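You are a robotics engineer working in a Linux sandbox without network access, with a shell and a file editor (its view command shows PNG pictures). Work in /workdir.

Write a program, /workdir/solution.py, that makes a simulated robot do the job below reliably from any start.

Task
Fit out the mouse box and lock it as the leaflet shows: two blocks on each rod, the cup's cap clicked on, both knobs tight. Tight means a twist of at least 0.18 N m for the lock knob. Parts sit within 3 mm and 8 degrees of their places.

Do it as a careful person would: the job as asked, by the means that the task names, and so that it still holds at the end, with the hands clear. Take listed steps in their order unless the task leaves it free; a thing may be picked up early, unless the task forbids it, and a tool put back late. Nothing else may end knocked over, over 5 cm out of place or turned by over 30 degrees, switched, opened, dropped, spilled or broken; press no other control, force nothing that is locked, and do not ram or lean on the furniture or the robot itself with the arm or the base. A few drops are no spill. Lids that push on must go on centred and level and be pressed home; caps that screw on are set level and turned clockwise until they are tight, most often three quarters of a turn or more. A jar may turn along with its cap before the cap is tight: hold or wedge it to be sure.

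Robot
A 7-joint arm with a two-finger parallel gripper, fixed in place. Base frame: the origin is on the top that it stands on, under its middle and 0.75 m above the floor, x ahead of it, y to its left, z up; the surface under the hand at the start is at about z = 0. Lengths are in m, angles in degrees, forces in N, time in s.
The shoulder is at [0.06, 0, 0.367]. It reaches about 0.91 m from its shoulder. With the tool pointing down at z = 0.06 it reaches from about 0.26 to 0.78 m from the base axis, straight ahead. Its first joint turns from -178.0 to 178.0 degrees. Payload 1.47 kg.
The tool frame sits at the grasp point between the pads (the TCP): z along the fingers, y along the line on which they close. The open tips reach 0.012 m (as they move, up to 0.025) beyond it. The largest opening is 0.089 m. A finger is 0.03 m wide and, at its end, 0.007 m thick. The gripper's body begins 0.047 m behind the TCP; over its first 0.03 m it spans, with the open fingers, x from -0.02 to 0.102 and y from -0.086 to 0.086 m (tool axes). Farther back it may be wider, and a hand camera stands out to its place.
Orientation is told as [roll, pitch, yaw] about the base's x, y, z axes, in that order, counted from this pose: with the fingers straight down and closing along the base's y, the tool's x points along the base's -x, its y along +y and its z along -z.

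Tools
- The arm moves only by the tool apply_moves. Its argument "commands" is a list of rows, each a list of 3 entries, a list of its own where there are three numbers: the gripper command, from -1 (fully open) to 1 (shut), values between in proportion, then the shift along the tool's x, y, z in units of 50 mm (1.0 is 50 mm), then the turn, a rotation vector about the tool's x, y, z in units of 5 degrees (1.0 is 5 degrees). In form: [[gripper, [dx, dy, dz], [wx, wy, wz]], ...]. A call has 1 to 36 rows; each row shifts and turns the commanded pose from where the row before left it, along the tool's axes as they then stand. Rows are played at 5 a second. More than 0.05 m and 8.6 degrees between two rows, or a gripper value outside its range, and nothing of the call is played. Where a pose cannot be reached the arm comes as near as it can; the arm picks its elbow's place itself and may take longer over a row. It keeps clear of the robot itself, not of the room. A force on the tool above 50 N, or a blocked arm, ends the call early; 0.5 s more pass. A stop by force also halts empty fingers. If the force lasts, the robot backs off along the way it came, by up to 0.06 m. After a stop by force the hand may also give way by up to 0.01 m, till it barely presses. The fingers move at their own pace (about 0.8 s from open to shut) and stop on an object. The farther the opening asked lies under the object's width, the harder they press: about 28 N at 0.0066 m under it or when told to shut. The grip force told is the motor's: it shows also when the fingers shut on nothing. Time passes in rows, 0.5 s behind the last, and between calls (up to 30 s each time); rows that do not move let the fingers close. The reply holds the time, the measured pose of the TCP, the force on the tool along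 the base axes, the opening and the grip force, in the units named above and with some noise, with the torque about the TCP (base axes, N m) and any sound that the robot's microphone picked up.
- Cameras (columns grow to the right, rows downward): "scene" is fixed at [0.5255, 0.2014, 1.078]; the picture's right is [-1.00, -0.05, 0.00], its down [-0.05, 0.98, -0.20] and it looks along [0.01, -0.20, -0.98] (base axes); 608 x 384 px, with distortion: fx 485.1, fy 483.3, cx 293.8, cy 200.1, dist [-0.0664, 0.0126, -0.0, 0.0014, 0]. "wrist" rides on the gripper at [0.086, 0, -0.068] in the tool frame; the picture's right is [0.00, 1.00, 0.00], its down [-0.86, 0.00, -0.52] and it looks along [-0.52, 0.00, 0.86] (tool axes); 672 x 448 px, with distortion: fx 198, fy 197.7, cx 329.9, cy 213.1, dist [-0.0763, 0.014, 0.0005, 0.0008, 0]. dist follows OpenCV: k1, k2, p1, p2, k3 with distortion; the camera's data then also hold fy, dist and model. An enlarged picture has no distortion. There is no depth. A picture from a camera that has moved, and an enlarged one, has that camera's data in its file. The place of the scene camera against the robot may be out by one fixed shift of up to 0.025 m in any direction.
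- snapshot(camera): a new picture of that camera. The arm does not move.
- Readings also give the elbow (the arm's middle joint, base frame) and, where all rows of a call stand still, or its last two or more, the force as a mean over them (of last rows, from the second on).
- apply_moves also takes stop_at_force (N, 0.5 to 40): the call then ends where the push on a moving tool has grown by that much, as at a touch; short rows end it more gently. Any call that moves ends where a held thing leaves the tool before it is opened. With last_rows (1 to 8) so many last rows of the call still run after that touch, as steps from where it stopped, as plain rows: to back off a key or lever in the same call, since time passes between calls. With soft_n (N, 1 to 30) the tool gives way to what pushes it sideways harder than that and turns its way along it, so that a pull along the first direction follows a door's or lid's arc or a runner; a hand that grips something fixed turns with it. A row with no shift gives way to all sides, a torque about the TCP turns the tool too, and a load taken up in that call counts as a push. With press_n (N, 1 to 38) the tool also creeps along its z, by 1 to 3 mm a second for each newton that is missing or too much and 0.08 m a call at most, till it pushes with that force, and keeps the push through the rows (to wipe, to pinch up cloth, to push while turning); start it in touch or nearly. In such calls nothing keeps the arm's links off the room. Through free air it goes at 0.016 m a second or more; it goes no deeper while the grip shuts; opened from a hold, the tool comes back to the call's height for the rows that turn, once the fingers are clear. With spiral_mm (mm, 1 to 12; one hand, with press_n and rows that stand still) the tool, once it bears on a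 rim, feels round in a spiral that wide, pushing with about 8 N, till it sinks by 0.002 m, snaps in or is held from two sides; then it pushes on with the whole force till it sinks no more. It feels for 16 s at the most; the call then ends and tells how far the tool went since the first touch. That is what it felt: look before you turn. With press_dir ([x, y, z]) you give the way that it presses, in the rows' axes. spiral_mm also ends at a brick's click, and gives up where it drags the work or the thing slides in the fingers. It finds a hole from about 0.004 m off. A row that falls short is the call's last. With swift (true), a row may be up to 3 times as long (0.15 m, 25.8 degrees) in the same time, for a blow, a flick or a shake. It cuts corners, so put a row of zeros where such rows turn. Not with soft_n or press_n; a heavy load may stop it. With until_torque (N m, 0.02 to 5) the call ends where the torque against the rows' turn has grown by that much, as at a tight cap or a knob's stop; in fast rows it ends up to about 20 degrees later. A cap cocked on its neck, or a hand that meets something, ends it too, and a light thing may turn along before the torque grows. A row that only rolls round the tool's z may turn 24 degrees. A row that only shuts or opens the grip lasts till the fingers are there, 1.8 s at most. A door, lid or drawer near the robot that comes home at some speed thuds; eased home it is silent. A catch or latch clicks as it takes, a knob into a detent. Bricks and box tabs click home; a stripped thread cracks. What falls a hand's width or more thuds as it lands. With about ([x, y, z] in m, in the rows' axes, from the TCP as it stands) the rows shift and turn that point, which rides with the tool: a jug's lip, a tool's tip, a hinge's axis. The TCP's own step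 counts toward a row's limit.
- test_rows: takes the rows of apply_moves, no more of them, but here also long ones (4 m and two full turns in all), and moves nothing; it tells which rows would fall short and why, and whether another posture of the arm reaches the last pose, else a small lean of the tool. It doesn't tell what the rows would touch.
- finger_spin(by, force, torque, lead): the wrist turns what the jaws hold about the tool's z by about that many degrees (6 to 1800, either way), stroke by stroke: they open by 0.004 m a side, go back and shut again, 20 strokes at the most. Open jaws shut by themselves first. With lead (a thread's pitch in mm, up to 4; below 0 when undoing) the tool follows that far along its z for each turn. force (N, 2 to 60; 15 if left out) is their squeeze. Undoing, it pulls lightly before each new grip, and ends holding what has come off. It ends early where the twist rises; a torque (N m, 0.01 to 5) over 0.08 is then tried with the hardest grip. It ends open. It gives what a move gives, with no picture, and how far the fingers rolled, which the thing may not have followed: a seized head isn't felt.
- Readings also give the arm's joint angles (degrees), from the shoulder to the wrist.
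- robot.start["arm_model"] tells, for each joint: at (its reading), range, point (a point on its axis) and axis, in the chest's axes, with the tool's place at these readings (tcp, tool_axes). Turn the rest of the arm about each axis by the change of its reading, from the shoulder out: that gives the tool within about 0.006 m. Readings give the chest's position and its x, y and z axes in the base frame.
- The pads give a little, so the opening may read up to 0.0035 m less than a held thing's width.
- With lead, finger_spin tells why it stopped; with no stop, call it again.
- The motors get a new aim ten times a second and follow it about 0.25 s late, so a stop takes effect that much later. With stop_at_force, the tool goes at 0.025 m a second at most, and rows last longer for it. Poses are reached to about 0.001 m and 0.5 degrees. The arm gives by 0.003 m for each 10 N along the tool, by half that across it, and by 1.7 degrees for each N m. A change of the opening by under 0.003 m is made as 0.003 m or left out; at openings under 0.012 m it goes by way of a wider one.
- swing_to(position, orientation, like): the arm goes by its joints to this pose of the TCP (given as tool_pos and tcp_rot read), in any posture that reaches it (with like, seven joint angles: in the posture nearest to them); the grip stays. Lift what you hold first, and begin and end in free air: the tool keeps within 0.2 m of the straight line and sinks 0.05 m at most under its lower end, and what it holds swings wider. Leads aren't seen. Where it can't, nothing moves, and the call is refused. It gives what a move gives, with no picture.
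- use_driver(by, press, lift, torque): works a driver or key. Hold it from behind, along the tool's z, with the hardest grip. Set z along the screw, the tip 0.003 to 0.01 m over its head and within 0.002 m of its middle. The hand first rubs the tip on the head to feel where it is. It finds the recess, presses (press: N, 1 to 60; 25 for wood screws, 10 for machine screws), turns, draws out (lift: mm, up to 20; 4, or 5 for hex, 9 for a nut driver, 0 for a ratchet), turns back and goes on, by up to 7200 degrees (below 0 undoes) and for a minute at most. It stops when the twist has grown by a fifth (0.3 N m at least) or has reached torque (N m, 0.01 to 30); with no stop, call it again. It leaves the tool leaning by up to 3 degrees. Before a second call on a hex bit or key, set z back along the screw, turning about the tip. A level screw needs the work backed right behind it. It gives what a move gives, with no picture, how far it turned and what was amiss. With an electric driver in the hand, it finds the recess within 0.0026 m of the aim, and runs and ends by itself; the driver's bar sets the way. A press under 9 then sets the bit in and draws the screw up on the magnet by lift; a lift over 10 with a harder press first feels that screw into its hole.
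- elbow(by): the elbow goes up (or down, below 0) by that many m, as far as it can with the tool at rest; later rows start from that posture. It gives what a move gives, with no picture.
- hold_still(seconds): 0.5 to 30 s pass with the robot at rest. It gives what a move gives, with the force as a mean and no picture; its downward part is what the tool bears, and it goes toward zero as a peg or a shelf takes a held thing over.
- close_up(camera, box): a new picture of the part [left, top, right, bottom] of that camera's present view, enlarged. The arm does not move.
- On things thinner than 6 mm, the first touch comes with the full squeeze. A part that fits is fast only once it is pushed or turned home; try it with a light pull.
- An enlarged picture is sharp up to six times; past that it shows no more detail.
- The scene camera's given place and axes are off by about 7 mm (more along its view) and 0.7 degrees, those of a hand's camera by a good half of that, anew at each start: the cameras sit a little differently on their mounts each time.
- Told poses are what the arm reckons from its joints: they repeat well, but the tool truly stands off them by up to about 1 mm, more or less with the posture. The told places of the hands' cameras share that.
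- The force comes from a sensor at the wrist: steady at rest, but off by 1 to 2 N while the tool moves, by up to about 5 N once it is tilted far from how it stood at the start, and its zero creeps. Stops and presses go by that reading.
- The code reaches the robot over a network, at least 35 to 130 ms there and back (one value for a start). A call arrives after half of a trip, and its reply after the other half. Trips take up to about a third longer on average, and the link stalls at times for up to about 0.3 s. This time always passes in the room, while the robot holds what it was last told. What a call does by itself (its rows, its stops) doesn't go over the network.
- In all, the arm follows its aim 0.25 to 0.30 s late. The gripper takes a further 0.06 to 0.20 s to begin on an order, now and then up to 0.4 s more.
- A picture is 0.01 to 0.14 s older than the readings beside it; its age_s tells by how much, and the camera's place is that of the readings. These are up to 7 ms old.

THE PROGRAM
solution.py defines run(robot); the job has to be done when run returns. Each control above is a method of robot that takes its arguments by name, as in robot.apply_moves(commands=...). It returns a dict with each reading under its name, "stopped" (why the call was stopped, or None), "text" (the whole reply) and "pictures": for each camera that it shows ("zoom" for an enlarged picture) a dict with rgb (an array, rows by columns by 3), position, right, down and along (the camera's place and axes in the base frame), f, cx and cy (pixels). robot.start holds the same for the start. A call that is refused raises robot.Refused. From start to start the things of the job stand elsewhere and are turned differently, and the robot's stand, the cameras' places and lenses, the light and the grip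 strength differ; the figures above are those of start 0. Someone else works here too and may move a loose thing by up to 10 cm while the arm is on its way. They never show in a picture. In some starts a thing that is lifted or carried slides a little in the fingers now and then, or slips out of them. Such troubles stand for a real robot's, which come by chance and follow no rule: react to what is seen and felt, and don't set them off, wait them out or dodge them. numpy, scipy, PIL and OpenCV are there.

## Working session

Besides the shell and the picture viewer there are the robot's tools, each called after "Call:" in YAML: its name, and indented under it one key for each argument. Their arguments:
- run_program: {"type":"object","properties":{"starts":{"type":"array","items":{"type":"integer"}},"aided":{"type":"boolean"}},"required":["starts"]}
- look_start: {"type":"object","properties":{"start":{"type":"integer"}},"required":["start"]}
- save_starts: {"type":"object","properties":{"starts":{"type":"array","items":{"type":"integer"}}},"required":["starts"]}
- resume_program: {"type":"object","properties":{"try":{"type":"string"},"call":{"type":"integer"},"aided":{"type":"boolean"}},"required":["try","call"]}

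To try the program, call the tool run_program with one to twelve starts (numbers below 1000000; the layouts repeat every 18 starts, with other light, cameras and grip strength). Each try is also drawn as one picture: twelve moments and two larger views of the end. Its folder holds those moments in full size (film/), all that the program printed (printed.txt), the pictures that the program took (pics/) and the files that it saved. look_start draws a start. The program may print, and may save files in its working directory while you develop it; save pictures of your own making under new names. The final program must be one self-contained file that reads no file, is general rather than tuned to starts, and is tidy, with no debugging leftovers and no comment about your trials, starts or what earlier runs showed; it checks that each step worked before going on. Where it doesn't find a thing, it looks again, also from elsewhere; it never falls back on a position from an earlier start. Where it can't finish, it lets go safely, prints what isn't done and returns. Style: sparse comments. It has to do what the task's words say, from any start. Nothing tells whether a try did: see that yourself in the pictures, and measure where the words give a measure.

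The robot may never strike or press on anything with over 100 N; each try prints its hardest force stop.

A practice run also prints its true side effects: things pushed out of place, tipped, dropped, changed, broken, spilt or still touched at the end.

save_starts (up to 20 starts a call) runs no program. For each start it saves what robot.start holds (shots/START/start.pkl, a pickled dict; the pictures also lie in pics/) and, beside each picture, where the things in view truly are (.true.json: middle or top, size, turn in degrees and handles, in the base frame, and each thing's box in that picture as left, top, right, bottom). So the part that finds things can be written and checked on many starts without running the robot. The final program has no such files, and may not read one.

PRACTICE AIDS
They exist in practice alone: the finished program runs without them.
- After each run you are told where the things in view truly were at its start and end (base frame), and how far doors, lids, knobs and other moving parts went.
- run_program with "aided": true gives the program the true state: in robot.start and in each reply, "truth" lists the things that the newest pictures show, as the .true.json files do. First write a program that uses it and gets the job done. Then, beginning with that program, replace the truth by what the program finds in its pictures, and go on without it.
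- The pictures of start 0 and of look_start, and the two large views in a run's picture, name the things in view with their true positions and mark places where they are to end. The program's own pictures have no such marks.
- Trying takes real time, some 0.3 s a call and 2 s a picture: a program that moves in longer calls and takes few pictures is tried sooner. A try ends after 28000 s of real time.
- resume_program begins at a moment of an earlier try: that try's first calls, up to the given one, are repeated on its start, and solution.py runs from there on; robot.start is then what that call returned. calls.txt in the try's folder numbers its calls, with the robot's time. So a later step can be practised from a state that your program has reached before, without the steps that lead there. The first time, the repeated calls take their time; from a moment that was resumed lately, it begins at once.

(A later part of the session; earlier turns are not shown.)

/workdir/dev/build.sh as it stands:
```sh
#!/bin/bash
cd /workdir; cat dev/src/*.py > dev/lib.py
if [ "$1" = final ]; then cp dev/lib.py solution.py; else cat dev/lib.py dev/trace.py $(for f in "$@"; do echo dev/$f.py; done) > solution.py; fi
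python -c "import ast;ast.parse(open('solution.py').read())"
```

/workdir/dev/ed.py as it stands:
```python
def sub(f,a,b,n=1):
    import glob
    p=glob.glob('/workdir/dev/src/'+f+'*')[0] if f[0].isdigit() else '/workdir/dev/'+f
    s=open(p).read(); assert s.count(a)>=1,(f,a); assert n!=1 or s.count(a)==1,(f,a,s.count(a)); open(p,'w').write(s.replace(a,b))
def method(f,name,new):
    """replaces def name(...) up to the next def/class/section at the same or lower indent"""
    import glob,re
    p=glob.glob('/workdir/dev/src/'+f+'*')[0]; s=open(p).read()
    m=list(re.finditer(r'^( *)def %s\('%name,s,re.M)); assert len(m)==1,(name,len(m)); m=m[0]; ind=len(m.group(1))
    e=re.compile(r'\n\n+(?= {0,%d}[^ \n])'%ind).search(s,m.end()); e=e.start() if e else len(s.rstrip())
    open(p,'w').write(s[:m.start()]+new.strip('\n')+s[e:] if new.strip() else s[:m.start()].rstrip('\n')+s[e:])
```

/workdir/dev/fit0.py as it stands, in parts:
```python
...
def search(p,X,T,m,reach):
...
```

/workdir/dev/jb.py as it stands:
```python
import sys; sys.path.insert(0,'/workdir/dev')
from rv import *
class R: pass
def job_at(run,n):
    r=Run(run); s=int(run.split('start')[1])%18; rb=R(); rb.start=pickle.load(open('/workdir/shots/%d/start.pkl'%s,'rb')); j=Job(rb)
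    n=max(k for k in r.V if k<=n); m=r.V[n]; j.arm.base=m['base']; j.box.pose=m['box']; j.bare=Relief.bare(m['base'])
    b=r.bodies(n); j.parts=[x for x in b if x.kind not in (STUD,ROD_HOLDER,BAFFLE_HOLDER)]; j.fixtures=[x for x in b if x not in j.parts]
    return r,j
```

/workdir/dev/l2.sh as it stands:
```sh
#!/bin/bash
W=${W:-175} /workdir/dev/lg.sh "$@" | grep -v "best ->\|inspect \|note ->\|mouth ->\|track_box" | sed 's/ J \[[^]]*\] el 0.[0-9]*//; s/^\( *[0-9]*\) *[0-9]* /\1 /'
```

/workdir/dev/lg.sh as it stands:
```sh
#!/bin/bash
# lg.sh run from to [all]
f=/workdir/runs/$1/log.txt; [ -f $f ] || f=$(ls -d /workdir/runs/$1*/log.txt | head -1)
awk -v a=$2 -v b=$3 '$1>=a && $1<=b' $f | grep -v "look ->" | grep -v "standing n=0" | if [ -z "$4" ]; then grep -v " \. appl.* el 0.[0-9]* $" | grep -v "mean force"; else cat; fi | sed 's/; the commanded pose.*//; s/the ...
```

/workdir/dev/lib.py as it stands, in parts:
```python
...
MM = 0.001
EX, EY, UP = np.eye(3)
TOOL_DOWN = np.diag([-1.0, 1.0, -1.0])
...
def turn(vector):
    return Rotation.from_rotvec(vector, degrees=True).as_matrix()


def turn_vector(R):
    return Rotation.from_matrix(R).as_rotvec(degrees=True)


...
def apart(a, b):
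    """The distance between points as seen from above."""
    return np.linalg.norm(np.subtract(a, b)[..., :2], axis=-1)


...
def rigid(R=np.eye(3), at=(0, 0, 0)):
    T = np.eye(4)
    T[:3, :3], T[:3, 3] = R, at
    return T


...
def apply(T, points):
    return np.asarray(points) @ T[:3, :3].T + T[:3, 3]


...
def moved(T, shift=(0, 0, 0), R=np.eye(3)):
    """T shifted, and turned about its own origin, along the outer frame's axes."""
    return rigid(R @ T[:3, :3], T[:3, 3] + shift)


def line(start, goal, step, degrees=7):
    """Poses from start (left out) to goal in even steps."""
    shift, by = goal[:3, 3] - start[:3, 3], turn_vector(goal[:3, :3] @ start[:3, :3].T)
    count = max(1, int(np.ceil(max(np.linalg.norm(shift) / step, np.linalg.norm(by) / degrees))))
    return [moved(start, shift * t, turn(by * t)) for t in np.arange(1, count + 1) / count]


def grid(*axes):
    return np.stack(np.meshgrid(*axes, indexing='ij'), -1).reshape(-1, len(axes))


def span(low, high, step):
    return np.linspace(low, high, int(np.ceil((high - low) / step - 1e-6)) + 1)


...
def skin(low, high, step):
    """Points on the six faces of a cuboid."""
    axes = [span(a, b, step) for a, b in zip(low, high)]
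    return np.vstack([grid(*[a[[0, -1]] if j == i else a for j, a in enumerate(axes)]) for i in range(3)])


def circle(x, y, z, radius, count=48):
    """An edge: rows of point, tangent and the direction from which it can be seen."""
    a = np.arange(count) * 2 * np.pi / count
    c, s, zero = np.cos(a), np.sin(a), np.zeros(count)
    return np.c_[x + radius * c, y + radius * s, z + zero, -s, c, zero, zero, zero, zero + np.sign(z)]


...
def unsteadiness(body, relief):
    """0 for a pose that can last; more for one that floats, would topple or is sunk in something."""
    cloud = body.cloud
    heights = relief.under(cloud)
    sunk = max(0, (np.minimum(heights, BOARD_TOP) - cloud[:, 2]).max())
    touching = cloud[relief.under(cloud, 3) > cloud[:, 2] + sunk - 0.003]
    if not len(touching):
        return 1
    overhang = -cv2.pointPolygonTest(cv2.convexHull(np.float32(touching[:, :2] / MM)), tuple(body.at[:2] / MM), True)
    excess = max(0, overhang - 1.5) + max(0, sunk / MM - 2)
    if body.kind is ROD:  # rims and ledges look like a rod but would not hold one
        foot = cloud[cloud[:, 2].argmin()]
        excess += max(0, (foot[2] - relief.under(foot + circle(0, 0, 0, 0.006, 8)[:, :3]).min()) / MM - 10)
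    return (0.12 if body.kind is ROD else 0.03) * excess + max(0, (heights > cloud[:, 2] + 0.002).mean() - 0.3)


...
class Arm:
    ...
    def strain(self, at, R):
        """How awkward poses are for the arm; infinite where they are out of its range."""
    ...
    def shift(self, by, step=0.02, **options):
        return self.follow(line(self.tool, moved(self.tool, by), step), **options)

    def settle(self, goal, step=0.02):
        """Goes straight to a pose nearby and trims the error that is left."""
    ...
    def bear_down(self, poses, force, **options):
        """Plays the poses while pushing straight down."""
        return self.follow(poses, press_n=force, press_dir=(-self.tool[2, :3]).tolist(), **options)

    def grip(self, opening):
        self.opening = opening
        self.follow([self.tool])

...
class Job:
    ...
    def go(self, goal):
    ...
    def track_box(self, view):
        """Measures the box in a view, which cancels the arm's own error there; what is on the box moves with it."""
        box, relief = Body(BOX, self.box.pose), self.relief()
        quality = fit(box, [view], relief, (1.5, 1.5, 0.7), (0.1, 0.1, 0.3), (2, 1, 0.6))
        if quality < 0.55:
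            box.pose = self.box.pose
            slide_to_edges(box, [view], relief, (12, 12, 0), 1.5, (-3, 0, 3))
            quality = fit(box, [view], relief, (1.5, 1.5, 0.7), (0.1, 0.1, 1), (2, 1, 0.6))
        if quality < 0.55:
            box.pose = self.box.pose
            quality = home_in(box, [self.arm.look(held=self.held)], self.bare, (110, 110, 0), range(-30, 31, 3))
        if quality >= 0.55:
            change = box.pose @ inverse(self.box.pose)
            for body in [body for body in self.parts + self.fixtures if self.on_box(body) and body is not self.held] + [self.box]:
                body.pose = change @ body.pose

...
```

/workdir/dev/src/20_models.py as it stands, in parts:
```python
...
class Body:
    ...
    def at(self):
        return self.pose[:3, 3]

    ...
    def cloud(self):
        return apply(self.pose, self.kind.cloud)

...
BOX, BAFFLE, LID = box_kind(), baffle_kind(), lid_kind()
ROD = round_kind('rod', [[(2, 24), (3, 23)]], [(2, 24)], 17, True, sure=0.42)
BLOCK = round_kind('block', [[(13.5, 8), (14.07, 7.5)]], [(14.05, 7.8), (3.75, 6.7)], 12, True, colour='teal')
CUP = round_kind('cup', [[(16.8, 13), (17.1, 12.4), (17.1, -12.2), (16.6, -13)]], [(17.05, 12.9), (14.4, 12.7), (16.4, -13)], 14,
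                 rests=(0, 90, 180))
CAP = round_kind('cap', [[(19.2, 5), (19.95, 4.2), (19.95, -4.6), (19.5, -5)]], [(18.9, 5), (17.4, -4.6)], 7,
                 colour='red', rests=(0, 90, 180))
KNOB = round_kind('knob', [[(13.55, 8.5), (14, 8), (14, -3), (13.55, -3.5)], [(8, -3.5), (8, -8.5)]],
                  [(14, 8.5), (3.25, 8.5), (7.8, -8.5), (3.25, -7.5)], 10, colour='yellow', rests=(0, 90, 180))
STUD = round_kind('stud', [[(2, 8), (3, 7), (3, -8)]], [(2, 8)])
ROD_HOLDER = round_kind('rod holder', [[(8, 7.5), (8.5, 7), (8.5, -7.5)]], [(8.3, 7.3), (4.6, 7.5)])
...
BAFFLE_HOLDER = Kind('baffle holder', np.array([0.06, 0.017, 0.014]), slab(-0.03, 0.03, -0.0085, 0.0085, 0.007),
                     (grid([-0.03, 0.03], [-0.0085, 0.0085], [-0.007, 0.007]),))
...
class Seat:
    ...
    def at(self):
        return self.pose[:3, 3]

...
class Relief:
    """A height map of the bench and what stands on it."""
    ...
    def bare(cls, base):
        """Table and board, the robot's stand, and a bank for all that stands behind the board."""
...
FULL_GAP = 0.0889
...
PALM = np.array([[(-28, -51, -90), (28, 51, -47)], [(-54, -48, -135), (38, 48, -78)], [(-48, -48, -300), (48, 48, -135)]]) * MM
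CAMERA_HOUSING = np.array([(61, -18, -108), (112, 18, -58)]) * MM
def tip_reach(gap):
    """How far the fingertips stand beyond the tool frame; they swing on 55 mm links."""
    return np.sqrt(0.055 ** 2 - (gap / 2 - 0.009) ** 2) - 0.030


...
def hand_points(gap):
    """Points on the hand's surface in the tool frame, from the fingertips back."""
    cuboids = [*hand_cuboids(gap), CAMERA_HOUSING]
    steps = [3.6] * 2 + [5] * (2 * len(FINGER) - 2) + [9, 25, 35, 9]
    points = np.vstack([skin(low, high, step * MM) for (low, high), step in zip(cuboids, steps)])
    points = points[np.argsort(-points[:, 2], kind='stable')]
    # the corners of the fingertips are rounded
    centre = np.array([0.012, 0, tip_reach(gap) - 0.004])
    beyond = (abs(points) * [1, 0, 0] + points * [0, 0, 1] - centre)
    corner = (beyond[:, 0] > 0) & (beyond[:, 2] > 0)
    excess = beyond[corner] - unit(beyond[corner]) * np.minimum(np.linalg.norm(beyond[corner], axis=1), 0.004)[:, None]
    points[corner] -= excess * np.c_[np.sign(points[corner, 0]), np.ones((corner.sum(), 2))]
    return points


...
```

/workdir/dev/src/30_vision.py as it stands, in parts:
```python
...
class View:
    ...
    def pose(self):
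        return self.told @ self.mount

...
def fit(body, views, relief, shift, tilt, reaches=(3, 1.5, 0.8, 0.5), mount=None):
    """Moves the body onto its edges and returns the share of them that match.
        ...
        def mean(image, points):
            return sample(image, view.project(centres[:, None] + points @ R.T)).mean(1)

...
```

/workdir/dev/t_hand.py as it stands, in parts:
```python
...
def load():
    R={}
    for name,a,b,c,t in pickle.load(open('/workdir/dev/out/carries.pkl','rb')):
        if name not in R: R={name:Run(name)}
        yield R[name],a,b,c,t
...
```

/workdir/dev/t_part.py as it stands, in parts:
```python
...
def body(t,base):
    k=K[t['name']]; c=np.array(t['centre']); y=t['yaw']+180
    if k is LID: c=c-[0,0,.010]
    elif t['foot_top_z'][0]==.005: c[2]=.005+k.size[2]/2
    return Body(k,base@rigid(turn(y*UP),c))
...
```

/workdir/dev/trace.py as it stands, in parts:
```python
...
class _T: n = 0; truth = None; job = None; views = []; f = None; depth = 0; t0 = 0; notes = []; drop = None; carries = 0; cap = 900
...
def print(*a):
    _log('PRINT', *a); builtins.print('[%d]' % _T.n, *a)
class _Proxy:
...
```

View /workdir/dev/out/a.png

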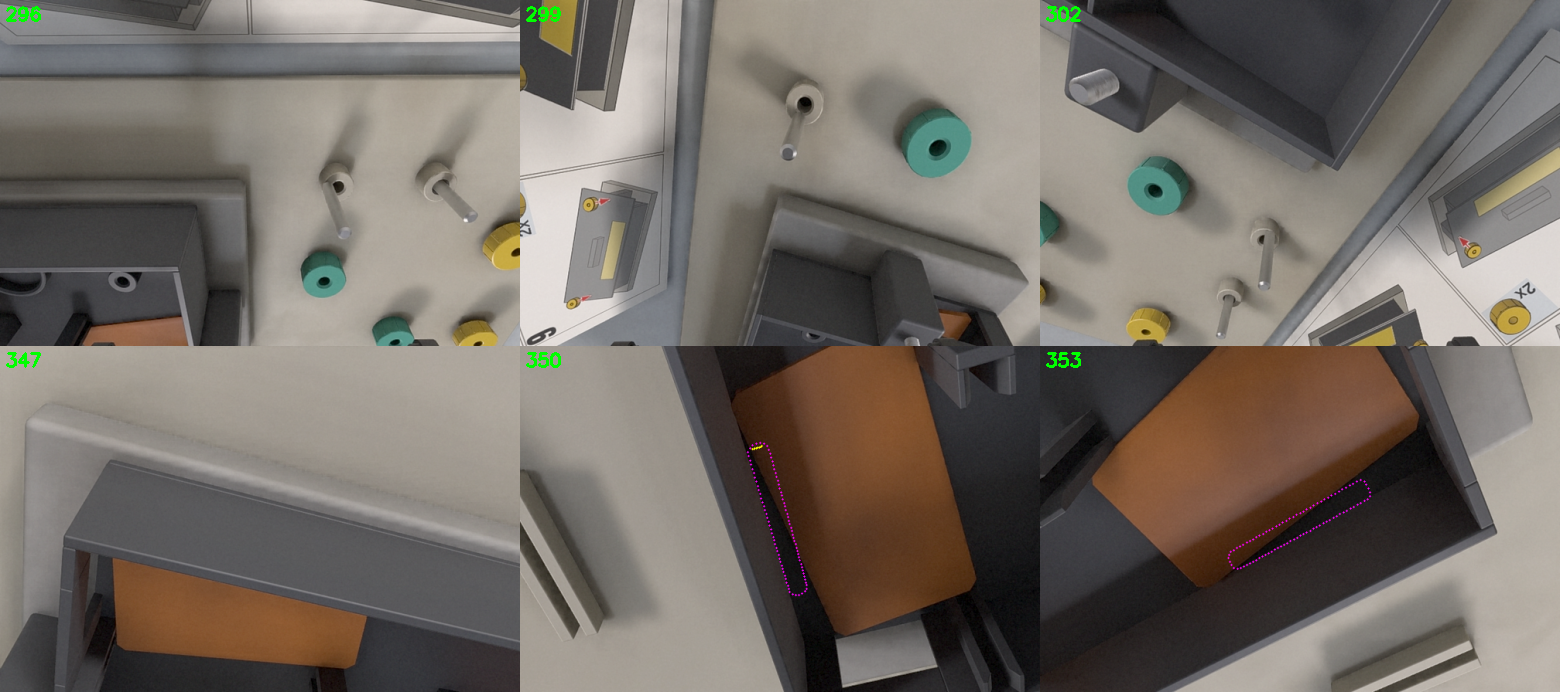

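```bash
cd /workdir; ls dev shots | tr '\n' ' '; echo; W=190 dev/l2.sh 023_start44 580 670 | grep -v "hunt (" | head -40; echo; W=190 dev/l2.sh 023_start47 1375 1425 | head -30
```

```text
dev: ba0.py base.py build.sh chk.py crops.py drop.py drops.py ds.py e1.py ed.py fit0.py fit1.py hand_tab.py handgeo.py jb.py l2.sh lay2.py lg.sh lib.py mon.sh mont.py out pic.py proto.py proto2.py proto3.py rect.py rv.py sheet.py src src_017 src_018 src_019 t_bend.py t_box0.py t_box1.py t_box2.py t_box3.py t_cal.py t_dims.py t_drag.py t_hand.py t_hand2.py t_head.py t_hold.py t_hunt.py t_inhand.py t_k.py t_leads.py t_meas.py t_one.py t_part.py t_plan.py t_q.py t_q2.py t_ref.py t_shape.py t_shape2.py t_shape3.py t_shape4.py t_slide.py t_slides.py t_survey.py t_vent.py trace.py  shots: 0 1 10 11 12 13 14 15 16 17 2 3 4 5 6 7 8 9 
581    . apply 9 {'stop_at_force': 5} [139.6 206.7  33.4] F [0.2, -0.3, 0.6] gap 6.1 ["stopped in row 9: F
581   set_down -> True off [ 0.3 -0.  -0.2]
583  PRINT the rod was set down to be gripped anew
595  hunt -> rod [136.2 181.4   7.9] tilt 90.0 err [0.4 0.4 0.4] tilt 90
595  fetch rod [136.2 181.4   7.9] tilt 90.0 err [0.4 0.4 0.4] tilt 90
596   reachable -> cost 11.4 to [-65.2 -30.5  55. ] w 6 in hand [-6.   0.  30.3] lean 50 open 18/18
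598   . elbow 0 {'by': 0.05180642435895444} [134.  162.1  77.3] F [0.4, 0.4, 0.2] gap 17.6 
602   . apply 13 {'stop_at_force': 8} [132.3 162.4  70. ] F [0.1, 0.3, 0.6] gap 17.6 ["stopped in row 3: F
603  PRINT the rod was not between the fingers
612    . elbow 0 {'by': 0.04433917577327684} [ 76.9 238.  102.3] F [-0.1, 0.7, 0.1] gap 88.8 
625  hunt -> rod [136.4 181.8   7.9] tilt 90.0 err [0.7 0.8 0.4] tilt 90
625  fetch rod [136.4 181.8   7.9] tilt 90.0 err [0.7 0.8 0.4] tilt 90
626   reachable -> cost 12.1 to [-65.2 -30.5  55. ] w 6 in hand [-8.   0.  28.3] lean 50 open 18/18
628   . elbow 0 {'by': 0.086527402943545} [134.4 165.1  77.8] F [0.2, 0.1, -0.1] gap 18.1 
632   . apply 12 {'stop_at_force': 8} [134.4 166.1  67.2] F [-0.5, 0.3, 0.7] gap 18.1 ["stopped in row 5: F
633  PRINT the rod was not between the fingers
642    . elbow 0 {'by': 0.041816836006548175} [ 74.1 238.6 101.6] F [0.2, 0.3, -0.2] gap 88.8 
655  hunt -> rod [136.4 181.5   8. ] tilt 90.0 err [0.7 0.5 0.5] tilt 90
655  fetch rod [136.4 181.5   8. ] tilt 90.0 err [0.7 0.5 0.5] tilt 90
656   reachable -> cost 11.6 to [-65.2 -30.5  55. ] w 6 in hand [-6.   0.  30.3] lean 50 open 18/18
658   . elbow 0 {'by': 0.08686815558957622} [133.9 161.5  77.4] F [0.4, 0.1, 0.3] gap 18.1 
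662   . apply 12 {'stop_at_force': 8} [134.  162.2  69.7] F [0.2, 0.1, 0.6] gap 18.1 ["stopped in row 4: F
663  PRINT the rod was not between the fingers

1376   refit -> 0.97 block [-200.7   91.6   13.2] tilt 0.0 err [-1.5  0.4 -0.4] tilt 0
1377   reachable -> cost 0.4 to [ 64.4 -28.2  64.7] w 28 in hand [ 0.   0.  21.2] lean 10 open 40/40
1382   look_in_hand -> True 0.89 hand [ 0.4  1.2 21. ] axis [ -9.7   0.1 -56.5] block [-202.2   91.1   13.6] tilt 0.5 err [-0.9  0.6  0.1] tilt 0
1383  deliver block
1385   look_in_hand -> True 0.92 hand [ 0.6  0.9 20.2] axis [ -9.6   0.1 -56.5] block [ 64.8 -29.1 107.3] tilt 0.4 err [-1.   0.9  0.8] tilt 1
1385   set_down [ 65.6 -30.5  85.4]
1389    . apply 16 {'stop_at_force': 7} [ 66.7 -30.4  88.3] F [-0.6, -0.7, 1.7] gap 28.1 ["stopped in row 16: F
1389   set_down -> True off [1.1 0.  2.9]
1391   confirm block [ 65.8 -27.6  68.3] tilt 0.1 err [-0.1  1.  16.8] tilt 0
1393    refit -> 0.46 block [ 65.7 -25.4  65.2] tilt 0.1 err [-0.9  2.5 -2.3] tilt 0
1396    refit -> 0.42 block [ 65.  -28.6  65.4] tilt 0.1 err [-1.5 -0.8 -2.1] tilt 0
1399    refit -> 0.31 block [ 65.9 -29.4  66.3] tilt 0.1 err [-0.7 -1.5 -1.2] tilt 0
1399  PRINT the block is not where it was put
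1399  hunt ('block', array([ 65.9, -29.4,  66.3]))
1405    . elbow 0 {'by': 0.042338924727572724} [ 60.2 -11.9 158.9] F [-0.4, -0.5, 0.9] gap 88.8 
1412    . elbow 0 {'by': 0.03252998822587827} [ 53.5 -43.2 158.7] F [0.3, -0.8, 0.3] gap 88.8 
1419    . elbow 0 {'by': 0.03068937221794099} [ 47.5 -24.9 187.5] F [-0.2, -0.5, 0.6] gap 88.8 
```

```bash
cd /workdir; W=200 dev/l2.sh 023_start43 1235 1280 | head -50; W=200 dev/l2.sh 023_start43 1272 1277 all | head
```

```text
1238    . apply 14 {'stop_at_force': 7} [  5.8   2.5 123.8] F [-1.4, 0.6, 0.7] gap 70.0 ["stopped in row 2: F
1239    . apply 21 {'stop_at_force': 7} [  6.3   2.3 123.8] F [-1.0, 0.6, 1.0] gap 70.0 ["stopped in row 3: F
1241    . apply 13 {'stop_at_force': 7} [  2.8   6.6 107.9] F [-1.2, 0.2, -0.8] gap 70.0 ["stopped in row 3: F
1241   set_down -> False off [-0.6  4.1 20.5]
1244   look_in_hand -> True 0.97 hand [-3.3 -1.  26. ] axis [ 23.7   0.3 -52.2] lid [  4.7  -4.9 100.4] tilt 0.6 err [ 0.2 -0.6 -0. ] tilt 1
1244   set_down [ 3.3  2.4 84.9]
1248    . apply 14 {'stop_at_force': 7} [  6.6   1.8 123.6] F [-1.2, 0.2, -0.4] gap 70.0 ["stopped in row 1: F
1249    . apply 22 {'stop_at_force': 7} [  7.2   1.9 123.3] F [-0.9, 0.5, -0.4] gap 70.0 ["stopped in row 4: F
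1251    . apply 14 {'stop_at_force': 7} [  2.4   4.6 107.8] F [-1.1, 0.3, -2.0] gap 70.0 ["stopped in row 3: F
1251   set_down -> False off [-0.9  2.2 22.9]
1254   look_in_hand -> True 0.97 hand [-3.2 -1.  25.8] axis [ 21.9   0.4 -53. ] lid [ 5.2 -5.7 99.5] tilt 3.0 err [ 0.7 -0.4  0.1] tilt 3
1254   set_down [ 3.3  1.8 85. ]
1258    . apply 14 {'stop_at_force': 7} [  5.9   1.3 123.4] F [-1.3, 0.0, 0.2] gap 70.0 ["stopped in row 1: F
1259    . apply 22 {'stop_at_force': 7} [  6.3   1.5 123.4] F [-1.3, 0.6, -0.1] gap 70.0 ["stopped in row 4: F
1261    . apply 14 {'stop_at_force': 7} [  3.    4.9 107.5] F [-1.4, 0.6, 0.5] gap 70.0 ["stopped in row 4: F
1261   set_down -> False off [-0.2  3.1 22.5]
1264   look_in_hand -> True 0.93 hand [-3.3 -1.2 25.7] axis [ 21.5   0.3 -53.1] lid [ 4.8 -5.4 99.2] tilt 0.7 err [ 0.3 -0.1 -0.2] tilt 1
1264   set_down [ 3.1  1.6 85. ]
1268    . apply 14 {'stop_at_force': 7} [  6.1   1.6 123.1] F [-1.7, 0.8, 1.3] gap 70.0 ["stopped in row 1: F
1269    . apply 22 {'stop_at_force': 7} [  6.7   1.8 123.1] F [-1.3, 0.3, 0.2] gap 70.0 ["stopped in row 3: F
1271    . apply 14 {'stop_at_force': 7} [  1.9   5.2 107.4] F [-1.1, 0.0, 0.1] gap 70.0 ["stopped in row 3: F
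1271   set_down -> False off [-1.2  3.7 22.5]
1272  PRINT the lid does not go in
1272  put_down 
1272   deliver lid
1273   PRINT the arm fell short: None
1274   . apply 18 {'stop_at_force': 5} [-145.8  134.2   70.5] F [-1.9, 1.4, 2.7] gap 70.0 ['stops so far: 1, the hardest at 54 N', 'stopped in row 2: th
1276   . apply 4  [-145.6  133.3  125.4] F [-1.1, 0.1, -0.1] gap 82.5 ['heard: thud', 'stops so far: 1, the hardest at 54 N']
1276  PRINT the lid was put down
1276  hunt ('lid', array([-143.1,  127.5,   45.7]))
1278   . apply 4  [-175.2  183.4  218.9] F [-1.1, 0.1, -0.3] gap 88.3 ['stops so far: 1, the hardest at 54 N']
1272   . apply 2  [  0.8   4.7 122.6] F [-0.2, 0.3, -1.8] gap 70.0 
1272  PRINT the lid does not go in
1272  put_down 
1272   deliver lid
1273    . apply 17  [-146.2  133.8   70.9] F [-3.7, 7.5, 42.2] gap 70.0 
1273   PRINT the arm fell short: None
1274   . apply 18 {'stop_at_force': 5} [-145.8  134.2   70.5] F [-1.9, 1.4, 2.7] gap 70.0 ['stops so far: 1, the hardest at 54 N', 'stopped in row 2: th
1275   . apply 1  [-146.   134.1   70.4] F [-1.0, 0.1, -0.3] gap 82.5 ['mean force: [-1.02, 0.28, -0.24]', 'stops so far: 1, the hardest at 54 N']
1276   . apply 4  [-145.6  133.3  125.4] F [-1.1, 0.1, -0.1] gap 82.5 ['heard: thud', 'stops so far: 1, the hardest at 54 N']
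1276  PRINT the lid was put down
```

```bash
cd /workdir; export OMP_NUM_THREADS=1 OPENBLAS_NUM_THREADS=1; W=250 dev/lg.sh 023_start44 596 603 all | cut -c1-200; W=250 dev/lg.sh 023_start44 684 700 all | cut -c1-200 | head -20; grep -h "survey_box ->" runs/023_*/log.txt | cut -c1-150; sed -n 600,604p runs/023_start44/calls.txt; ls runs/023_start44 runs/023_start44/film; python - <<'E'
import sys; sys.path.insert(0,'dev')
from jb import *
r,j=job_at('023_start44',595); rod=Body(ROD,rigid(turn(90*EX),(0.1362,.1814,.008)))
for b in j.parts: print(b.kind.name,b.at*1e3)
E
```

```text
596  348   reachable -> cost 11.4 to [-65.2 -30.5  55. ] w 6 in hand [-6.   0.  30.3] lean 50 open 18/18
597  348   . apply 9  [133.8 161.9  76.7] F [0.3, 0.4, -0.4] gap 17.6 J [5, 75, 49, 78, 3, 45, -102] el 0.41 
598  348   . elbow 0 {'by': 0.05180642435895444} [134.  162.1  77.3] F [0.4, 0.4, 0.2] gap 17.6 J [28, 62, 14, 75, 47, 56, -123] el 0.46 
599  348   . apply 1  [132.8 163.1  77.1] F [0.3, 0.4, 0.0] gap 17.6 J [28, 62, 14, 76, 47, 55, -123] el 0.46 
600  348   . apply 1  [132.8 162.3  76.6] F [0.3, 0.4, -0.1] gap 17.6 J [28, 62, 14, 75, 47, 56, -123] el 0.46 
601  348   . apply 1  [133.  162.3  76.8] F [0.2, 0.3, -0.3] gap 17.6 J [28, 62, 14, 75, 47, 56, -123] el 0.46 
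602  348   . apply 13 {'stop_at_force': 8} [132.3 162.4  70. ] F [0.1, 0.3, 0.6] gap 17.6 J [28, 63, 15, 75, 47, 55, -124] el 0.46 ["stopped in row 3: F
603  348   . apply 3  [134.4 162.   77. ] F [-0.5, -0.4, 0.4] gap 17.6 J [28, 63, 15, 74, 46, 56, -122] el 0.46 
603  348  PRINT the rod was not between the fingers
603  348  hunt ('rod', array([136.2, 181.4,   7.9]))
684  386   . apply 4  [136.5 181.2  44.5] F [0.4, 0.4, 0.1] gap 48.1 J [67, 64, -21, 70, 25, 51, 5] el 0.45 
684  386  deliver rod
685  386   . apply 13  [  1.5 179.8  50.8] F [0.2, 0.3, 0.0] gap 48.1 J [74, 41, -19, 112, 24, 31, -11] el 0.56 
686  386   look_in_hand -> True 0.72 hand [-1.1 -0.2 21.4] axis [ 0.1 57.3  0. ] rod [  0.3 179.9  29.3] tilt 89.8 err [-1.1  0.3 -0.1] tilt 91
686  386   mouth -> [0. 0. 0.]
686  386   set_down [  1.1 179.9  29.4]
687  386    . apply 1  [  1.1 179.5  45.7] F [0.4, 0.3, 0.0] gap 48.1 J [74, 42, -19, 112, 25, 30, -12] el 0.55 
688  386    . apply 1  [  1.2 179.6  45.9] F [0.5, 0.3, 0.1] gap 48.1 J [74, 42, -19, 112, 25, 30, -12] el 0.55 
689  386    . apply 1  [  0.8 179.9  45.6] F [0.5, -0.1, 0.4] gap 48.1 J [73, 42, -18, 112, 25, 30, -13] el 0.55 
690  386    . apply 9 {'stop_at_force': 5} [  1.4 181.   28.6] F [-0.2, 0.5, 0.8] gap 48.1 J [73, 44, -18, 111, 25, 29, -12] el 0.54 ["stopped in row 9: F
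690  386   set_down -> True off [ 0.4  1.1 -0.9]
691  386   . apply 1  [  1.4 180.6  28.5] F [0.3, 0.3, 0.1] gap 60.1 J [73, 44, -18, 111, 25, 29, -12] el 0.54 ['mean force: [0.25, 0.37, 0.25]']
692  386   . apply 4  [  0.6 180.6  83.8] F [0.3, 0.1, 0.1] gap 60.1 J [75, 36, -21, 113, 22, 34, -10] el 0.57 
692  386  PRINT the rod was set down to be gripped anew
692  386  hunt ('rod', array([  0.3, 181.1,   7.1]))
694  386   . apply 5  [-62.3 165.3 219.2] F [0.1, 0.1, 0.2] gap 88.8 J [80, 0, -27, 142, 5, 22, -11] el 0.66 
695  387   best -> rod standing n=27613 0.67 [-11. 201.  29.] t0; 0.56 [  3. 181.   8.] t90; 0.44 [  3. 163.  29.] t0; 0.26 [  1. 190.  29.] t0
695  388   best -> rod fallen n=66000 0.84 [ 29. 203.  27.] t9; 0.83 [ 29. 203.  27.] t7; 0.81 [-12. 203.  28.] t7; 0.81 [-12. 203.  27.] t4; -2.25 [  1. 175.   9.] t53
695  388   inspect ('rod', array([ 29.4, 203.4,  15. ]), 0.045)
697  388    . apply 12  [ 21.4 220.1 132.2] F [0.3, 0.3, 0.5] gap 88.8 J [81, 38, -29, 102, 32, 52, 50] el 0.57 
 17    4  survey_box -> True base [ 565.9 -135.1    0.6] yaw 0.02 tilt [ 0.3 -0.3  0. ] mount [-1.8  1.5  1.4] [0.3 0.2 0.5]
 18    4  survey_box -> True base [ 565.5 -134.7    0.6] yaw -0.63 tilt [ 0.9  0.3 -0. ] mount [ 1.6  0.7 -1.5] [-0.2 -0.1  0.8]
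 17    4  survey_box -> True base [494.9 305.    0.5] yaw 44.97 tilt [ 0.3 -0.3 -0. ] mount [ 3.3 -1.2  8.1] [-0.1 -0.4  0.2]
 19    4  survey_box -> True base [495.  303.9  -0.3] yaw 45.33 tilt [0.5 0.2 0. ] mount [-2.2  0.5 -2.2] [ 0.2 -0.  -0.2]
 17    4  survey_box -> True base [495.4 305.4   0.6] yaw 45.08 tilt [ 0.3 -0.7 -0. ] mount [ 2.2 -0.8 -5.3] [-0.2  0.2 -0.4]
 17    4  survey_box -> True base [494.2 302.6  -0.5] yaw 45.06 tilt [0.  0.2 0. ] mount [-1.5  3.4  6. ] [0.1 0.2 0.1]
600 1040.8 s apply_moves
601 1041.8 s apply_moves
602 1043.1 s apply_moves
603 1044.4 s apply_moves
604 1044.5 s test_rows
runs/023_start44:
calls.txt
film
film.png
log.txt
pics
printed.txt
solution.py
views.pkl

runs/023_start44/film:
00_0s.png
01_49s.png
02_109s.png
03_188s.png
04_319s.png
05_514s.png
06_822s.png
07_1017s.png
08_1257s.png
09_1550s.png
10_1909s.png
11_2408s.png
lid [254.88  35.05   7.  ]
baffle [-62.19 150.23  28.92]
block [-187.36   19.73   12.98]
block [-231.43   88.5    12.99]
block [-216.43  189.82   12.98]
block [-247.38  -10.23   12.99]
cap [-261.    139.93   10.  ]
knob [-304.53   27.71   13.51]
knob [-298.09  -34.68   13.51]
cup [-161.29  170.79   17.81]
baffle [61.35 34.17 33.32]
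rod [ 64.48 -29.92  55.08]
```

```bash
cd /workdir; cat > solution.py <<'E'
import numpy as np
from scipy.spatial.transform import Rotation
def run(robot):
    r=robot.hold_still(seconds=0.5); print(r['tool_pos'],r['tcp_rot'])
    R=Rotation.from_euler('xyz',r['tcp_rot'],degrees=True).as_matrix()@np.diag([-1,1,-1.]); print(R.round(2).tolist())
    d=(R.T@[0,0,-0.002]/0.05).tolist()
    for i in range(12):
        r=robot.apply_moves(commands=[[0.6,d,[0,0,0]],[0.6,[0,0,0],[0,0,0]]]); print(r['tool_pos'],r['contact_force'],r['torque'],r['stopped'])
        if np.linalg.norm(r['contact_force'])>12 or r['stopped']: break
    robot.snapshot(camera='scene'); robot.snapshot(camera='wrist')
E
```

```text
(no output)
```

Call:
resume_program:
  try: "023_start44"
  call: 601

```text
start 44: the program ran to its end; ended at 1052 s after 11 calls; force stops 0; side effects: mouse base is still touched; picture: runs/024_start44/film.png
truly, at the start (base frame, m): baffle middle [0.433, 0.454, 0.03], turned -135.0 degrees; bait rod middle [0.417, 0.12, 0.029], turned -135.0 degrees; bait block middle [0.208, 0.286, 0.013], turned 117.0 degrees; bait block middle [0.349, 0.186, 0.013], turned -21.0 degrees; baffle middle [0.345, 0.366, 0.03], turned -135.0 degrees; bait rod middle [0.378, 0.081, 0.029], turned -135.0 degrees; bait block middle [0.327, 0.122, 0.013], turned -135.0 degrees; bait block middle [0.269, 0.204, 0.013], turned -17.0 degrees; lure cup middle [0.26, 0.311, 0.018], turned -29.0 degrees; box lid middle [0.65, 0.509, 0.017], turned -45.0 degrees; lock knob middle [0.308, 0.069, 0.014], turned -102.0 degrees; lock knob middle [0.26, 0.109, 0.014], turned 122.0 degrees; vented cap middle [0.212, 0.219, 0.01], turned -135.0 degrees; mouse box middle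 [0.495, 0.304, 0.051], turned -135.0 degrees; mouse box kit board middle [0.463, 0.336, 0.01], turned -135.0 degrees; blue cold water paddle middle [0.776, 0.14, 0.2], turned to -0.0 degrees (shut 0.0, open 20.0)
truly, at the end (base frame, m): baffle middle [0.514, 0.373, 0.033], turned -146.0 degrees; bait rod middle [0.562, 0.329, 0.055], turned 38.0 degrees; bait block middle [0.208, 0.286, 0.013], turned 117.0 degrees; bait block middle [0.349, 0.186, 0.013], turned -21.0 degrees; baffle middle [0.345, 0.366, 0.03], turned -135.0 degrees; bait rod middle [0.463, 0.529, 0.008], turned -144.0 degrees; bait block middle [0.327, 0.122, 0.013], turned -135.0 degrees; bait block middle [0.269, 0.204, 0.013], turned -17.0 degrees; lure cup middle [0.26, 0.311, 0.018], turned -29.0 degrees; box lid middle [0.65, 0.509, 0.017], turned -45.0 degrees; lock knob middle [0.308, 0.069, 0.014], turned -102.0 degrees; lock knob middle [0.26, 0.109, 0.014], turned 122.0 degrees; vented cap middle [0.212, 0.219, 0.01], turned -135.0 degrees; mouse box kit board middle [0.463, 0.336, 0.01], turned -135.0 degrees; mouse box middle [0.495, 0.304, 0.051], turned -135.0 degrees
truly, parts that move: blue cold water paddle turns from 0 (shut) to 20 (open) degrees: -0 at the start, -0 to -0 on the way, -0 at the end; red hot water paddle turns from 0 (shut) to 20 (open) degrees: -0 at the start, -0 to -0 on the way, -0 at the end
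[0.4745, 0.5137, 0.0773] [0.0, 50.0, -53.8]
[[-0.38, 0.81, -0.45], [0.52, 0.59, 0.62], [0.77, 0.0, -0.64]]
[0.4745, 0.5137, 0.0752] [0.2, 0.4, 0.2] [0.01, 0.06, 0.06] None
[0.4745, 0.5137, 0.0733] [0.3, 0.5, 0.0] [0.03, 0.09, 0.07] None
[0.4746, 0.5136, 0.0712] [0.5, 0.4, 0.0] [0.03, 0.1, 0.08] None
[0.4751, 0.5137, 0.0703] [0.9, -0.1, 2.6] [-0.18, 0.0, 0.1] None
[0.4752, 0.5139, 0.0697] [-0.4, -1.1, 4.6] [-0.35, -0.16, -0.06] None
[0.4757, 0.514, 0.069] [-1.0, -1.9, 7.3] [-0.56, -0.28, -0.19] None
[0.4759, 0.5141, 0.0684] [-1.3, -2.1, 9.8] [-0.78, -0.41, -0.24] None
[0.476, 0.5141, 0.0679] [-2.1, -2.8, 11.5] [-0.93, -0.48, -0.32] None
```

```bash
cd /workdir; export OMP_NUM_THREADS=1 OPENBLAS_NUM_THREADS=1; python - <<'E'
import sys; sys.path.insert(0,'dev')
from ed import *
# hand edges
sub('10','''def circle(x, y, z, radius, count=48):''','''def wires(low, high, step):
    """Points on the twelve edges of a cuboid."""
    axes = [span(a, b, step) for a, b in zip(low, high)]
    return np.vstack([grid(*[a if j == i else a[[0, -1]] for j, a in enumerate(axes)]) for i in range(3)])


def circle(x, y, z, radius, count=48):''')
sub('20',"""    points = np.vstack([skin(low, high, step * MM) for (low, high), step in zip(cuboids, steps)])
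""","""    points = np.vstack([skin(*cuboid, step * MM) for cuboid, step in zip(cuboids, steps)]
                       + [wires(*cuboid, 4.5 * MM) for cuboid in (*PALM[:2], CAMERA_HOUSING)])
""")
sub('20',"[9, 25, 35, 9]","[11, 18, 30, 12]")
# ledge rule
sub('35',"""    if body.kind is ROD:  # rims and ledges look like a rod but would not hold one
        foot = cloud[cloud[:, 2].argmin()]
""","""    foot = cloud[cloud[:, 2].argmin()]
    if body.kind is ROD and (body.tilt > 10 or foot[2] > 0.025):  # rims and ledges look like a rod but would not hold one
""")
# box prior
sub('60',"""        box, relief = Body(BOX, self.box.pose), self.relief()
        quality = fit(box, [view], relief, (1.5, 1.5, 0.7), (0.1, 0.1, 0.3), (2, 1, 0.6))
        if quality < 0.55:
            box.pose = self.box.pose
""","""        level = rigid(turn(turn_vector(self.box.pose[:3, :3]) * UP), self.box.at * [1, 1, 0])
        box, relief = Body(BOX, level), self.relief()
        quality = fit(box, [view], relief, (1.5, 1.5, 0.7), (0.1, 0.1, 0.3), (2, 1, 0.6))
        if quality < 0.55:
            box.pose = level
""")
sub('60',"""        if quality < 0.55:
            box.pose = self.box.pose
            quality = home_in""","""        if quality < 0.55:
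            box.pose = level
            quality = home_in""")
E
dev/build.sh; python - <<'E'
import sys; sys.path.insert(0,'/workdir/dev')
from jb import *
print(len(hand_points(0.02)))
import glob,re
for f in sorted(glob.glob('/workdir/runs/019_*/log.txt'))+sorted(glob.glob('/workdir/runs/023_*/log.txt')):
    z=[float(re.search(r'track_box -> \[\s*(\S+)\s+(\S+)\s+(\S+?)\s*\]',l).group(3)) for l in open(f) if 'track_box ->' in l]; print(f[14:25],'%.1f %.1f %.1f'%(min(z),np.mean(z),max(z)),end=' | ')
E
cat dev/t_drag.py | head -30; cat dev/drops.py | head -20
```

```text
3906
019_start30 -0.9 -0.3 0.3 | 019_start31 -0.5 -0.0 0.3 | 019_start32 -0.5 0.0 0.5 | 019_start33 -0.7 -0.2 0.2 | 019_start34 -1.3 -0.4 0.3 | 019_start35 -0.6 -0.0 0.4 | 019_start36 -0.5 -0.1 0.4 | 019_start37 -0.7 -0.1 0.2 | 019_start38 -1.2 -0.5 0.1 | 019_start39 -0.5 0.2 0.7 | 019_start40 -0.7 -0.1 0.3 | 019_start41 -0.4 0.1 0.4 | 023_start42 -1.2 -0.7 -0.1 | 023_start43 -0.8 0.2 1.1 | 023_start44 -0.7 -0.1 0.3 | 023_start45 -0.1 0.1 0.6 | 023_start46 -0.7 -0.2 0.3 | 023_start47 -2.2 -0.7 0.5 | import sys; sys.path.insert(0,'/workdir/dev')
from t_plan import *
from multiprocessing import Pool
def one(a):
    name,i=a; rng=np.random.default_rng(i); s=(0,1,2)[i%3]; arm,parts=world(s); kind=[k for k in K.values() if k.name==name][0]
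    r=R(); r.start=arm.robot.start; job=Job(r); job.arm=arm; job.bare=Relief.bare(arm.base); job.parts=parts
    job.fixtures=[resting_in(p,HOLDERS[p.kind]) for p in parts if p.kind in HOLDERS]
    seats=leaflet(); idx=rng.choice([j for j,x in enumerate(seats) if x.kind is kind]); todo=list(parts)
    for seat in seats[:idx+1]:
        b=[p for p in todo if p.kind is seat.kind]
        if not b: b=[Body(seat.kind,np.eye(4))]; parts.append(b[0]); todo.append(b[0])
        b=b[0]; todo.remove(b); b.pose=seat.pose
    rel=job.relief(b)
    for _ in range(20000):
        tilt=rng.choice({ROD:[90],BAFFLE:[90],CAP:[0,180],BLOCK:[0,0,90]}.get(kind,[0,90,180]))
        Rm=turn((rng.uniform(0,360) if kind is not BAFFLE else rng.normal(0,3))*UP)@turn(tilt*EX); b.pose=rigid(Rm,[rng.uniform(-.107,.107),rng.uniform(-.067,.067),FLOOR-(kind.hull@Rm[2]).min()])
        if kind is BAFFLE: b.pose=rigid(turn(90*EX),[b.at[0],.0425,FLOOR+.002])
        if kind is ROD and b.at[1]>.01 and i%3: continue
        if kind is BAFFLE and abs(b.at[0])<.064 or rel.shortfall(b.cloud)<.3*MM and job.on_box(b): break
    else: return name+' nopose'
    t=time.time(); p=job.plan(b,seat); out='%s L%d %s t%d yaw%3.0f cost %.1f %.0fs'%(name,s,(b.at*1e3).round()[:2],tilt,turn_vector(Rm@turn(-tilt*EX))[2]%180,p.cost,time.time()-t)
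    for k in range(2):
        if p.grip: break
        t=time.time(); d=plan_drags(arm,b,rel)
        if not d: out+=' NODRAG'; break
        tool,ch=d[0]; shift=apply(ch,b.at)-b.at; b.pose=ch@b.pose; out+=' | spin %.0f'%turn_vector(ch[:3,:3])[2]; p=job.plan(b,seat); out+=' | drag %s lean %.0f cost %.1f %.0fs'%((shift*1e3).round()[:2],angle(tool[:3,2],-UP),p.cost,time.time()-t)
    return ('ok ' if p.grip else 'XX ')+out
if __name__=='__main__':
    cv2.setNumThreads(1); n=int(sys.argv[1])
    with Pool(2) as P:
import sys,re; sys.path.insert(0,'/workdir/dev')
from rv import *
# drops.py RUNPREFIX : first good picture of every dropped part
ims=[];labels=[]
for d in sorted(glob.glob('/workdir/runs/%s*'%sys.argv[1])):
    r=Run(d)
    for l in open(d+'/log.txt'):
        m=re.search(r'PRINT the (\w+) slipped out',l)
        if not m or len(sys.argv)>2 and m.group(1) not in sys.argv[2:]: continue
        n=int(l.split()[0]); kind=KINDS[m.group(1)]; best=None
        for k in [k for k in r.V if k>n][:12]:
            known=[b.at for b in r.bodies(min(x for x in r.V if x>n)) if b.kind is kind]
            if 'fetch' in r.V[k]['caller']: break
            for _,p,t in r.truth(k,kind):
                if all(np.linalg.norm(p-q)>.008 for q in known):
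                    v=r.view(k); u=v.project(p); h,w=v.rgb.shape[:2]
                    if 60<u[0]<w-60 and 60<u[1]<h-60 and (best is None or v.scale(p)>best[0]*1.2): best=v.scale(p),k,p,t,u
        if best is None: print(d[-7:],n,kind.name,'not seen'); continue
        s,k,p,t,u=best; im=np.pad(draw(r.view(k),gam=.6),((600,600),(600,600),(0,0))); h=int(s*(.06 if kind is not LID else .17)); x,y=(u+600).astype(int)
        ims.append(cv2.resize(im[y-h:y+h,x-h:x+h],(300,300),interpolation=cv2.INTER_CUBIC)); labels.append('%s/%d %s'%(d[-2:],k,kind.name))
```

Call:
save_starts:
  starts: [42,43,44,45,46,47]

```text
shots/42: start.pkl, pics/000_scene.true.json, pics/000_wrist.true.json
shots/43: start.pkl, pics/000_scene.true.json, pics/000_wrist.true.json
shots/44: start.pkl, pics/000_scene.true.json, pics/000_wrist.true.json
shots/45: start.pkl, pics/000_scene.true.json, pics/000_wrist.true.json
shots/46: start.pkl, pics/000_scene.true.json, pics/000_wrist.true.json
shots/47: start.pkl, pics/000_scene.true.json, pics/000_wrist.true.json
```

```bash
cd /workdir; python - <<'E'
import glob,re,numpy as np
def vec(s): return np.array([float(x) for x in re.search(r'\[([^\]]*)\]',s).group(1).replace(',',' ').split()])
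for f in sorted(glob.glob('runs/023*/log.txt')):
    L=open(f).read().split('\n'); k=0
    for i,l in enumerate(L):
        if re.search(r' drag (rod|baffle|block|cup|cap|knob)',l) and 'err' in l:
            e=vec(l[l.index('err'):]); p=vec(l)
            if np.linalg.norm(e)>6: continue
            seg=L[i:i+200]; j=next(j for j,x in enumerate(seg) if 'drag ->' in x); to=vec(seg[j]); pr=[x for x in seg[:j] if 'press_n' in x]
            h=next((x for x in seg if 'hunt ->' in x and 'err' in x),None)
            if not pr or h is None: continue
            k+=1
            if k>7: break
            q=vec(h)-vec(h[h.index('err'):])
            print(f[9:16],l.split()[0],l.split()[3],p.round(),'tilt',l.split('tilt')[1][:5],'cmd',(to-p).round()[:2],'got',(q-(p-e)).round(),'F',pr[0].split(' F ')[1].split(' gap')[0],'stop' if 'stopped' in pr[0] else '')
E
```

```text
start42 116 baffle [-60.  35.  38.] tilt  78.1 cmd [11.  4.] got [-0.  0. -2.] F [-1.2, 1.3, 1.9] 
start42 136 baffle [-61.  36.  37.] tilt  81.1 cmd [12.  0.] got [ 0.  1. -1.] F [-2.0, 0.1, 3.3] 
start42 180 baffle [-61.  36.  33.] tilt  90.0 cmd [12.  0.] got [-1. -0. -1.] F [-1.6, 0.1, 2.5] 
start42 199 baffle [-62.  36.  33.] tilt  90.0 cmd [  6. -10.] got [ 0.  0. -1.] F [-1.5, 0.7, 2.1] 
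start42 219 baffle [-62.  37.  33.] tilt  90.0 cmd [24.  0.] got [ 0.  1. -0.] F [-0.1, -0.1, 0.1] stop
start42 239 baffle [-62.  37.  33.] tilt  90.0 cmd [24.  0.] got [1. 0. 0.] F [0.2, 0.5, 0.7] stop
start42 259 baffle [-62.  37.  33.] tilt  90.0 cmd [  6. -10.] got [0. 0. 0.] F [0.0, -0.1, 0.5] stop
start44 81 baffle [62. 32. 46.] tilt  89.7 cmd [-9.  8.] got [ 0.  0. -1.] F [0.1, -0.4, 1.0] 
start44 101 baffle [62. 32. 45.] tilt  89.0 cmd [-11.   4.] got [ 0. -0. -1.] F [0.3, 0.2, 0.1] 
start44 121 baffle [62. 32. 44.] tilt  89.1 cmd [-11.   4.] got [ 0.  0. -0.] F [-0.1, 0.5, 1.1] 
start44 141 baffle [62. 32. 44.] tilt  88.6 cmd [-11.   4.] got [ 0.  0. -1.] F [-0.1, -0.1, 1.5] 
start44 161 baffle [62. 33. 43.] tilt  88.5 cmd [-11.   4.] got [ 0. -0.  0.] F [0.3, 0.0, 2.8] 
start44 181 baffle [62. 33. 43.] tilt  88.0 cmd [-12. -21.] got [-0.  0. -2.] F [-1.4, 1.6, 4.3] 
start44 201 baffle [62. 32. 41.] tilt  89.2 cmd [-9. -8.] got [ 0. -0. -1.] F [-0.8, 1.0, 4.6] 
start45 83 baffle [68. 27. 60.] tilt  58.8 cmd [  2. -12.] got [-1. -4.  0.] F [-2.0, 0.4, 4.1] 
start45 271 rod [-91. -19.  34.] tilt  90.0 cmd [  6. -10.] got [ 1. -1.  0.] F [-3.2, -1.6, 2.7] 
start45 292 rod [-90. -20.  34.] tilt  90.0 cmd [ 9. -8.] got [ 1. -1.  0.] F [-1.0, 1.6, 5.2] 
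start45 321 rod [-89. -21.  34.] tilt  90.0 cmd [ 9. -8.] got [ 2. -1.  0.] F [-0.6, 1.6, 2.7] 
start45 352 rod [-87. -22.  34.] tilt  90.0 cmd [ 9. -8.] got [11. -6. -0.] F [-0.7, -0.1, 0.5] stop
start45 372 rod [-76. -27.  34.] tilt  90.0 cmd [-11.  -4.] got [-2.  0.  0.] F [-0.1, -0.2, -0.5] 
start45 393 rod [-78. -27.  34.] tilt  90.0 cmd [ -6. -10.] got [ 1. -2.  0.] F [-0.1, -0.4, -0.5] stop
start47 83 baffle [41. 42. 33.] tilt  90.0 cmd [18. 15.] got [0. 0. 0.] F [0.4, -0.1, 3.4] 
start47 103 baffle [41. 42. 33.] tilt  90.0 cmd [18. 15.] got [1. 0. 0.] F [-0.3, -1.0, 5.5] 
start47 123 baffle [42. 42. 33.] tilt  90.0 cmd [  6. -36.] got [ 2. -1.  0.] F [-0.1, 0.6, 1.2] 
start47 143 baffle [44. 42. 33.] tilt  90.0 cmd [-12.   0.] got [-10.   1.   0.] F [1.1, 0.9, 3.3] 
start47 962 rod [-216. -135.    5.] tilt  88.8 cmd [23.  8.] got [6. 1. 0.] F [-1.1, -4.2, 3.5] 
```

```bash
cd /workdir; cat > dev/res.py <<'E'


# ======== resume harness (development only)
def _restore(robot, run, n):
    V = {v['n']: v for v in pickle.load(open('/workdir/runs/%s/views.pkl' % run, 'rb'))}; m = V[max(k for k in V if k <= n)]
    p = _Proxy(robot); p.start = pickle.load(open('/workdir/shots/%s/start.pkl' % run.split('start')[1], 'rb')); j = Job(p); _T.f = open('log.txt', 'w')
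    j.arm.base = m['base']; j.arm.mount[:] = m['mount']; j.box.pose = m['box']; j.bare = Relief.bare(m['base']); j.surveyed = True
    K = {k.name: k for k in (BAFFLE, ROD, BLOCK, CUP, CAP, KNOB, LID, STUD, ROD_HOLDER, BAFFLE_HOLDER)}
    b = [Body(K[k], q.copy()) for k, q, h in m['parts'] if not h]
    j.parts = [x for x in b if x.kind not in (STUD, ROD_HOLDER, BAFFLE_HOLDER)]; j.fixtures = [x for x in b if x not in j.parts]
    j.arm.reading = p.hold_still(seconds=0.5); j.arm.opening = j.arm.gap
    return j
def _true(j, name, near):
    t = j.robot._r.snapshot(camera='wrist')['truth']; t = t['things'] if isinstance(t, dict) else t
    c = [(apply(j.arm.base, x['centre']), x) for x in t if x['name'] == name]
    return min(c, key=lambda c: apart(c[0], near)) if c else (near, {})
E
cat > dev/x1.py <<'E'
def run(robot):
    j = _restore(robot, '023_start47', 83); arm = j.arm; at = np.array([.041, .0425, .033])
    for force, step, yaw, pitch, roll in [(4,3,0,0,0),(12,3,0,0,0),(1.5,3,0,0,0),(4,12,0,0,0),(4,3,90,0,0),(12,3,90,0,0),(4,3,0,20,0),(4,3,0,-20,0),(4,3,90,0,12),(4,3,90,0,-12),(4,1,90,0,0)]:
        R = min([turn((yaw + k) * UP) @ turn(pitch * EY * (1 if k == 0 else -1)) @ turn(roll * EX * (1 if k == 0 else -1)) @ TOOL_DOWN for k in (0, 180)], key=lambda R: arm.strain(at + .03 * UP, R))
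        tool = rigid(R, at * [1, 0, 0] + [0, .040, .035] - tip_reach(0) * R[:, 2] + .015 * abs(R[2, 0]) * UP)
        arm.opening = 0; j.go(moved(tool, .06 * UP)); arm.settle(moved(tool, .008 * UP)); arm.shift(-.016 * UP, .002, stop_at_force=3)
        d = -.02 * np.sign(at[0] - .02) * EX
        arm.bear_down([arm.tool] * 3, force); f0 = arm.reading['contact_force']
        arm.bear_down(line(arm.tool, moved(arm.tool, d), step * MM), force); f = arm.base[:3, :3] @ arm.reading['contact_force']
        arm.shift(.07 * UP); arm.grip(FULL_GAP); p, t = _true(j, 'baffle', at)
        builtins.print(force, step, yaw, pitch, roll, 'cmd', d[0] * 1e3, 'got', ((p - at) * 1e3).round(), f0, f); at = p
E
dev/build.sh res x1
```

```text
(no output)
```

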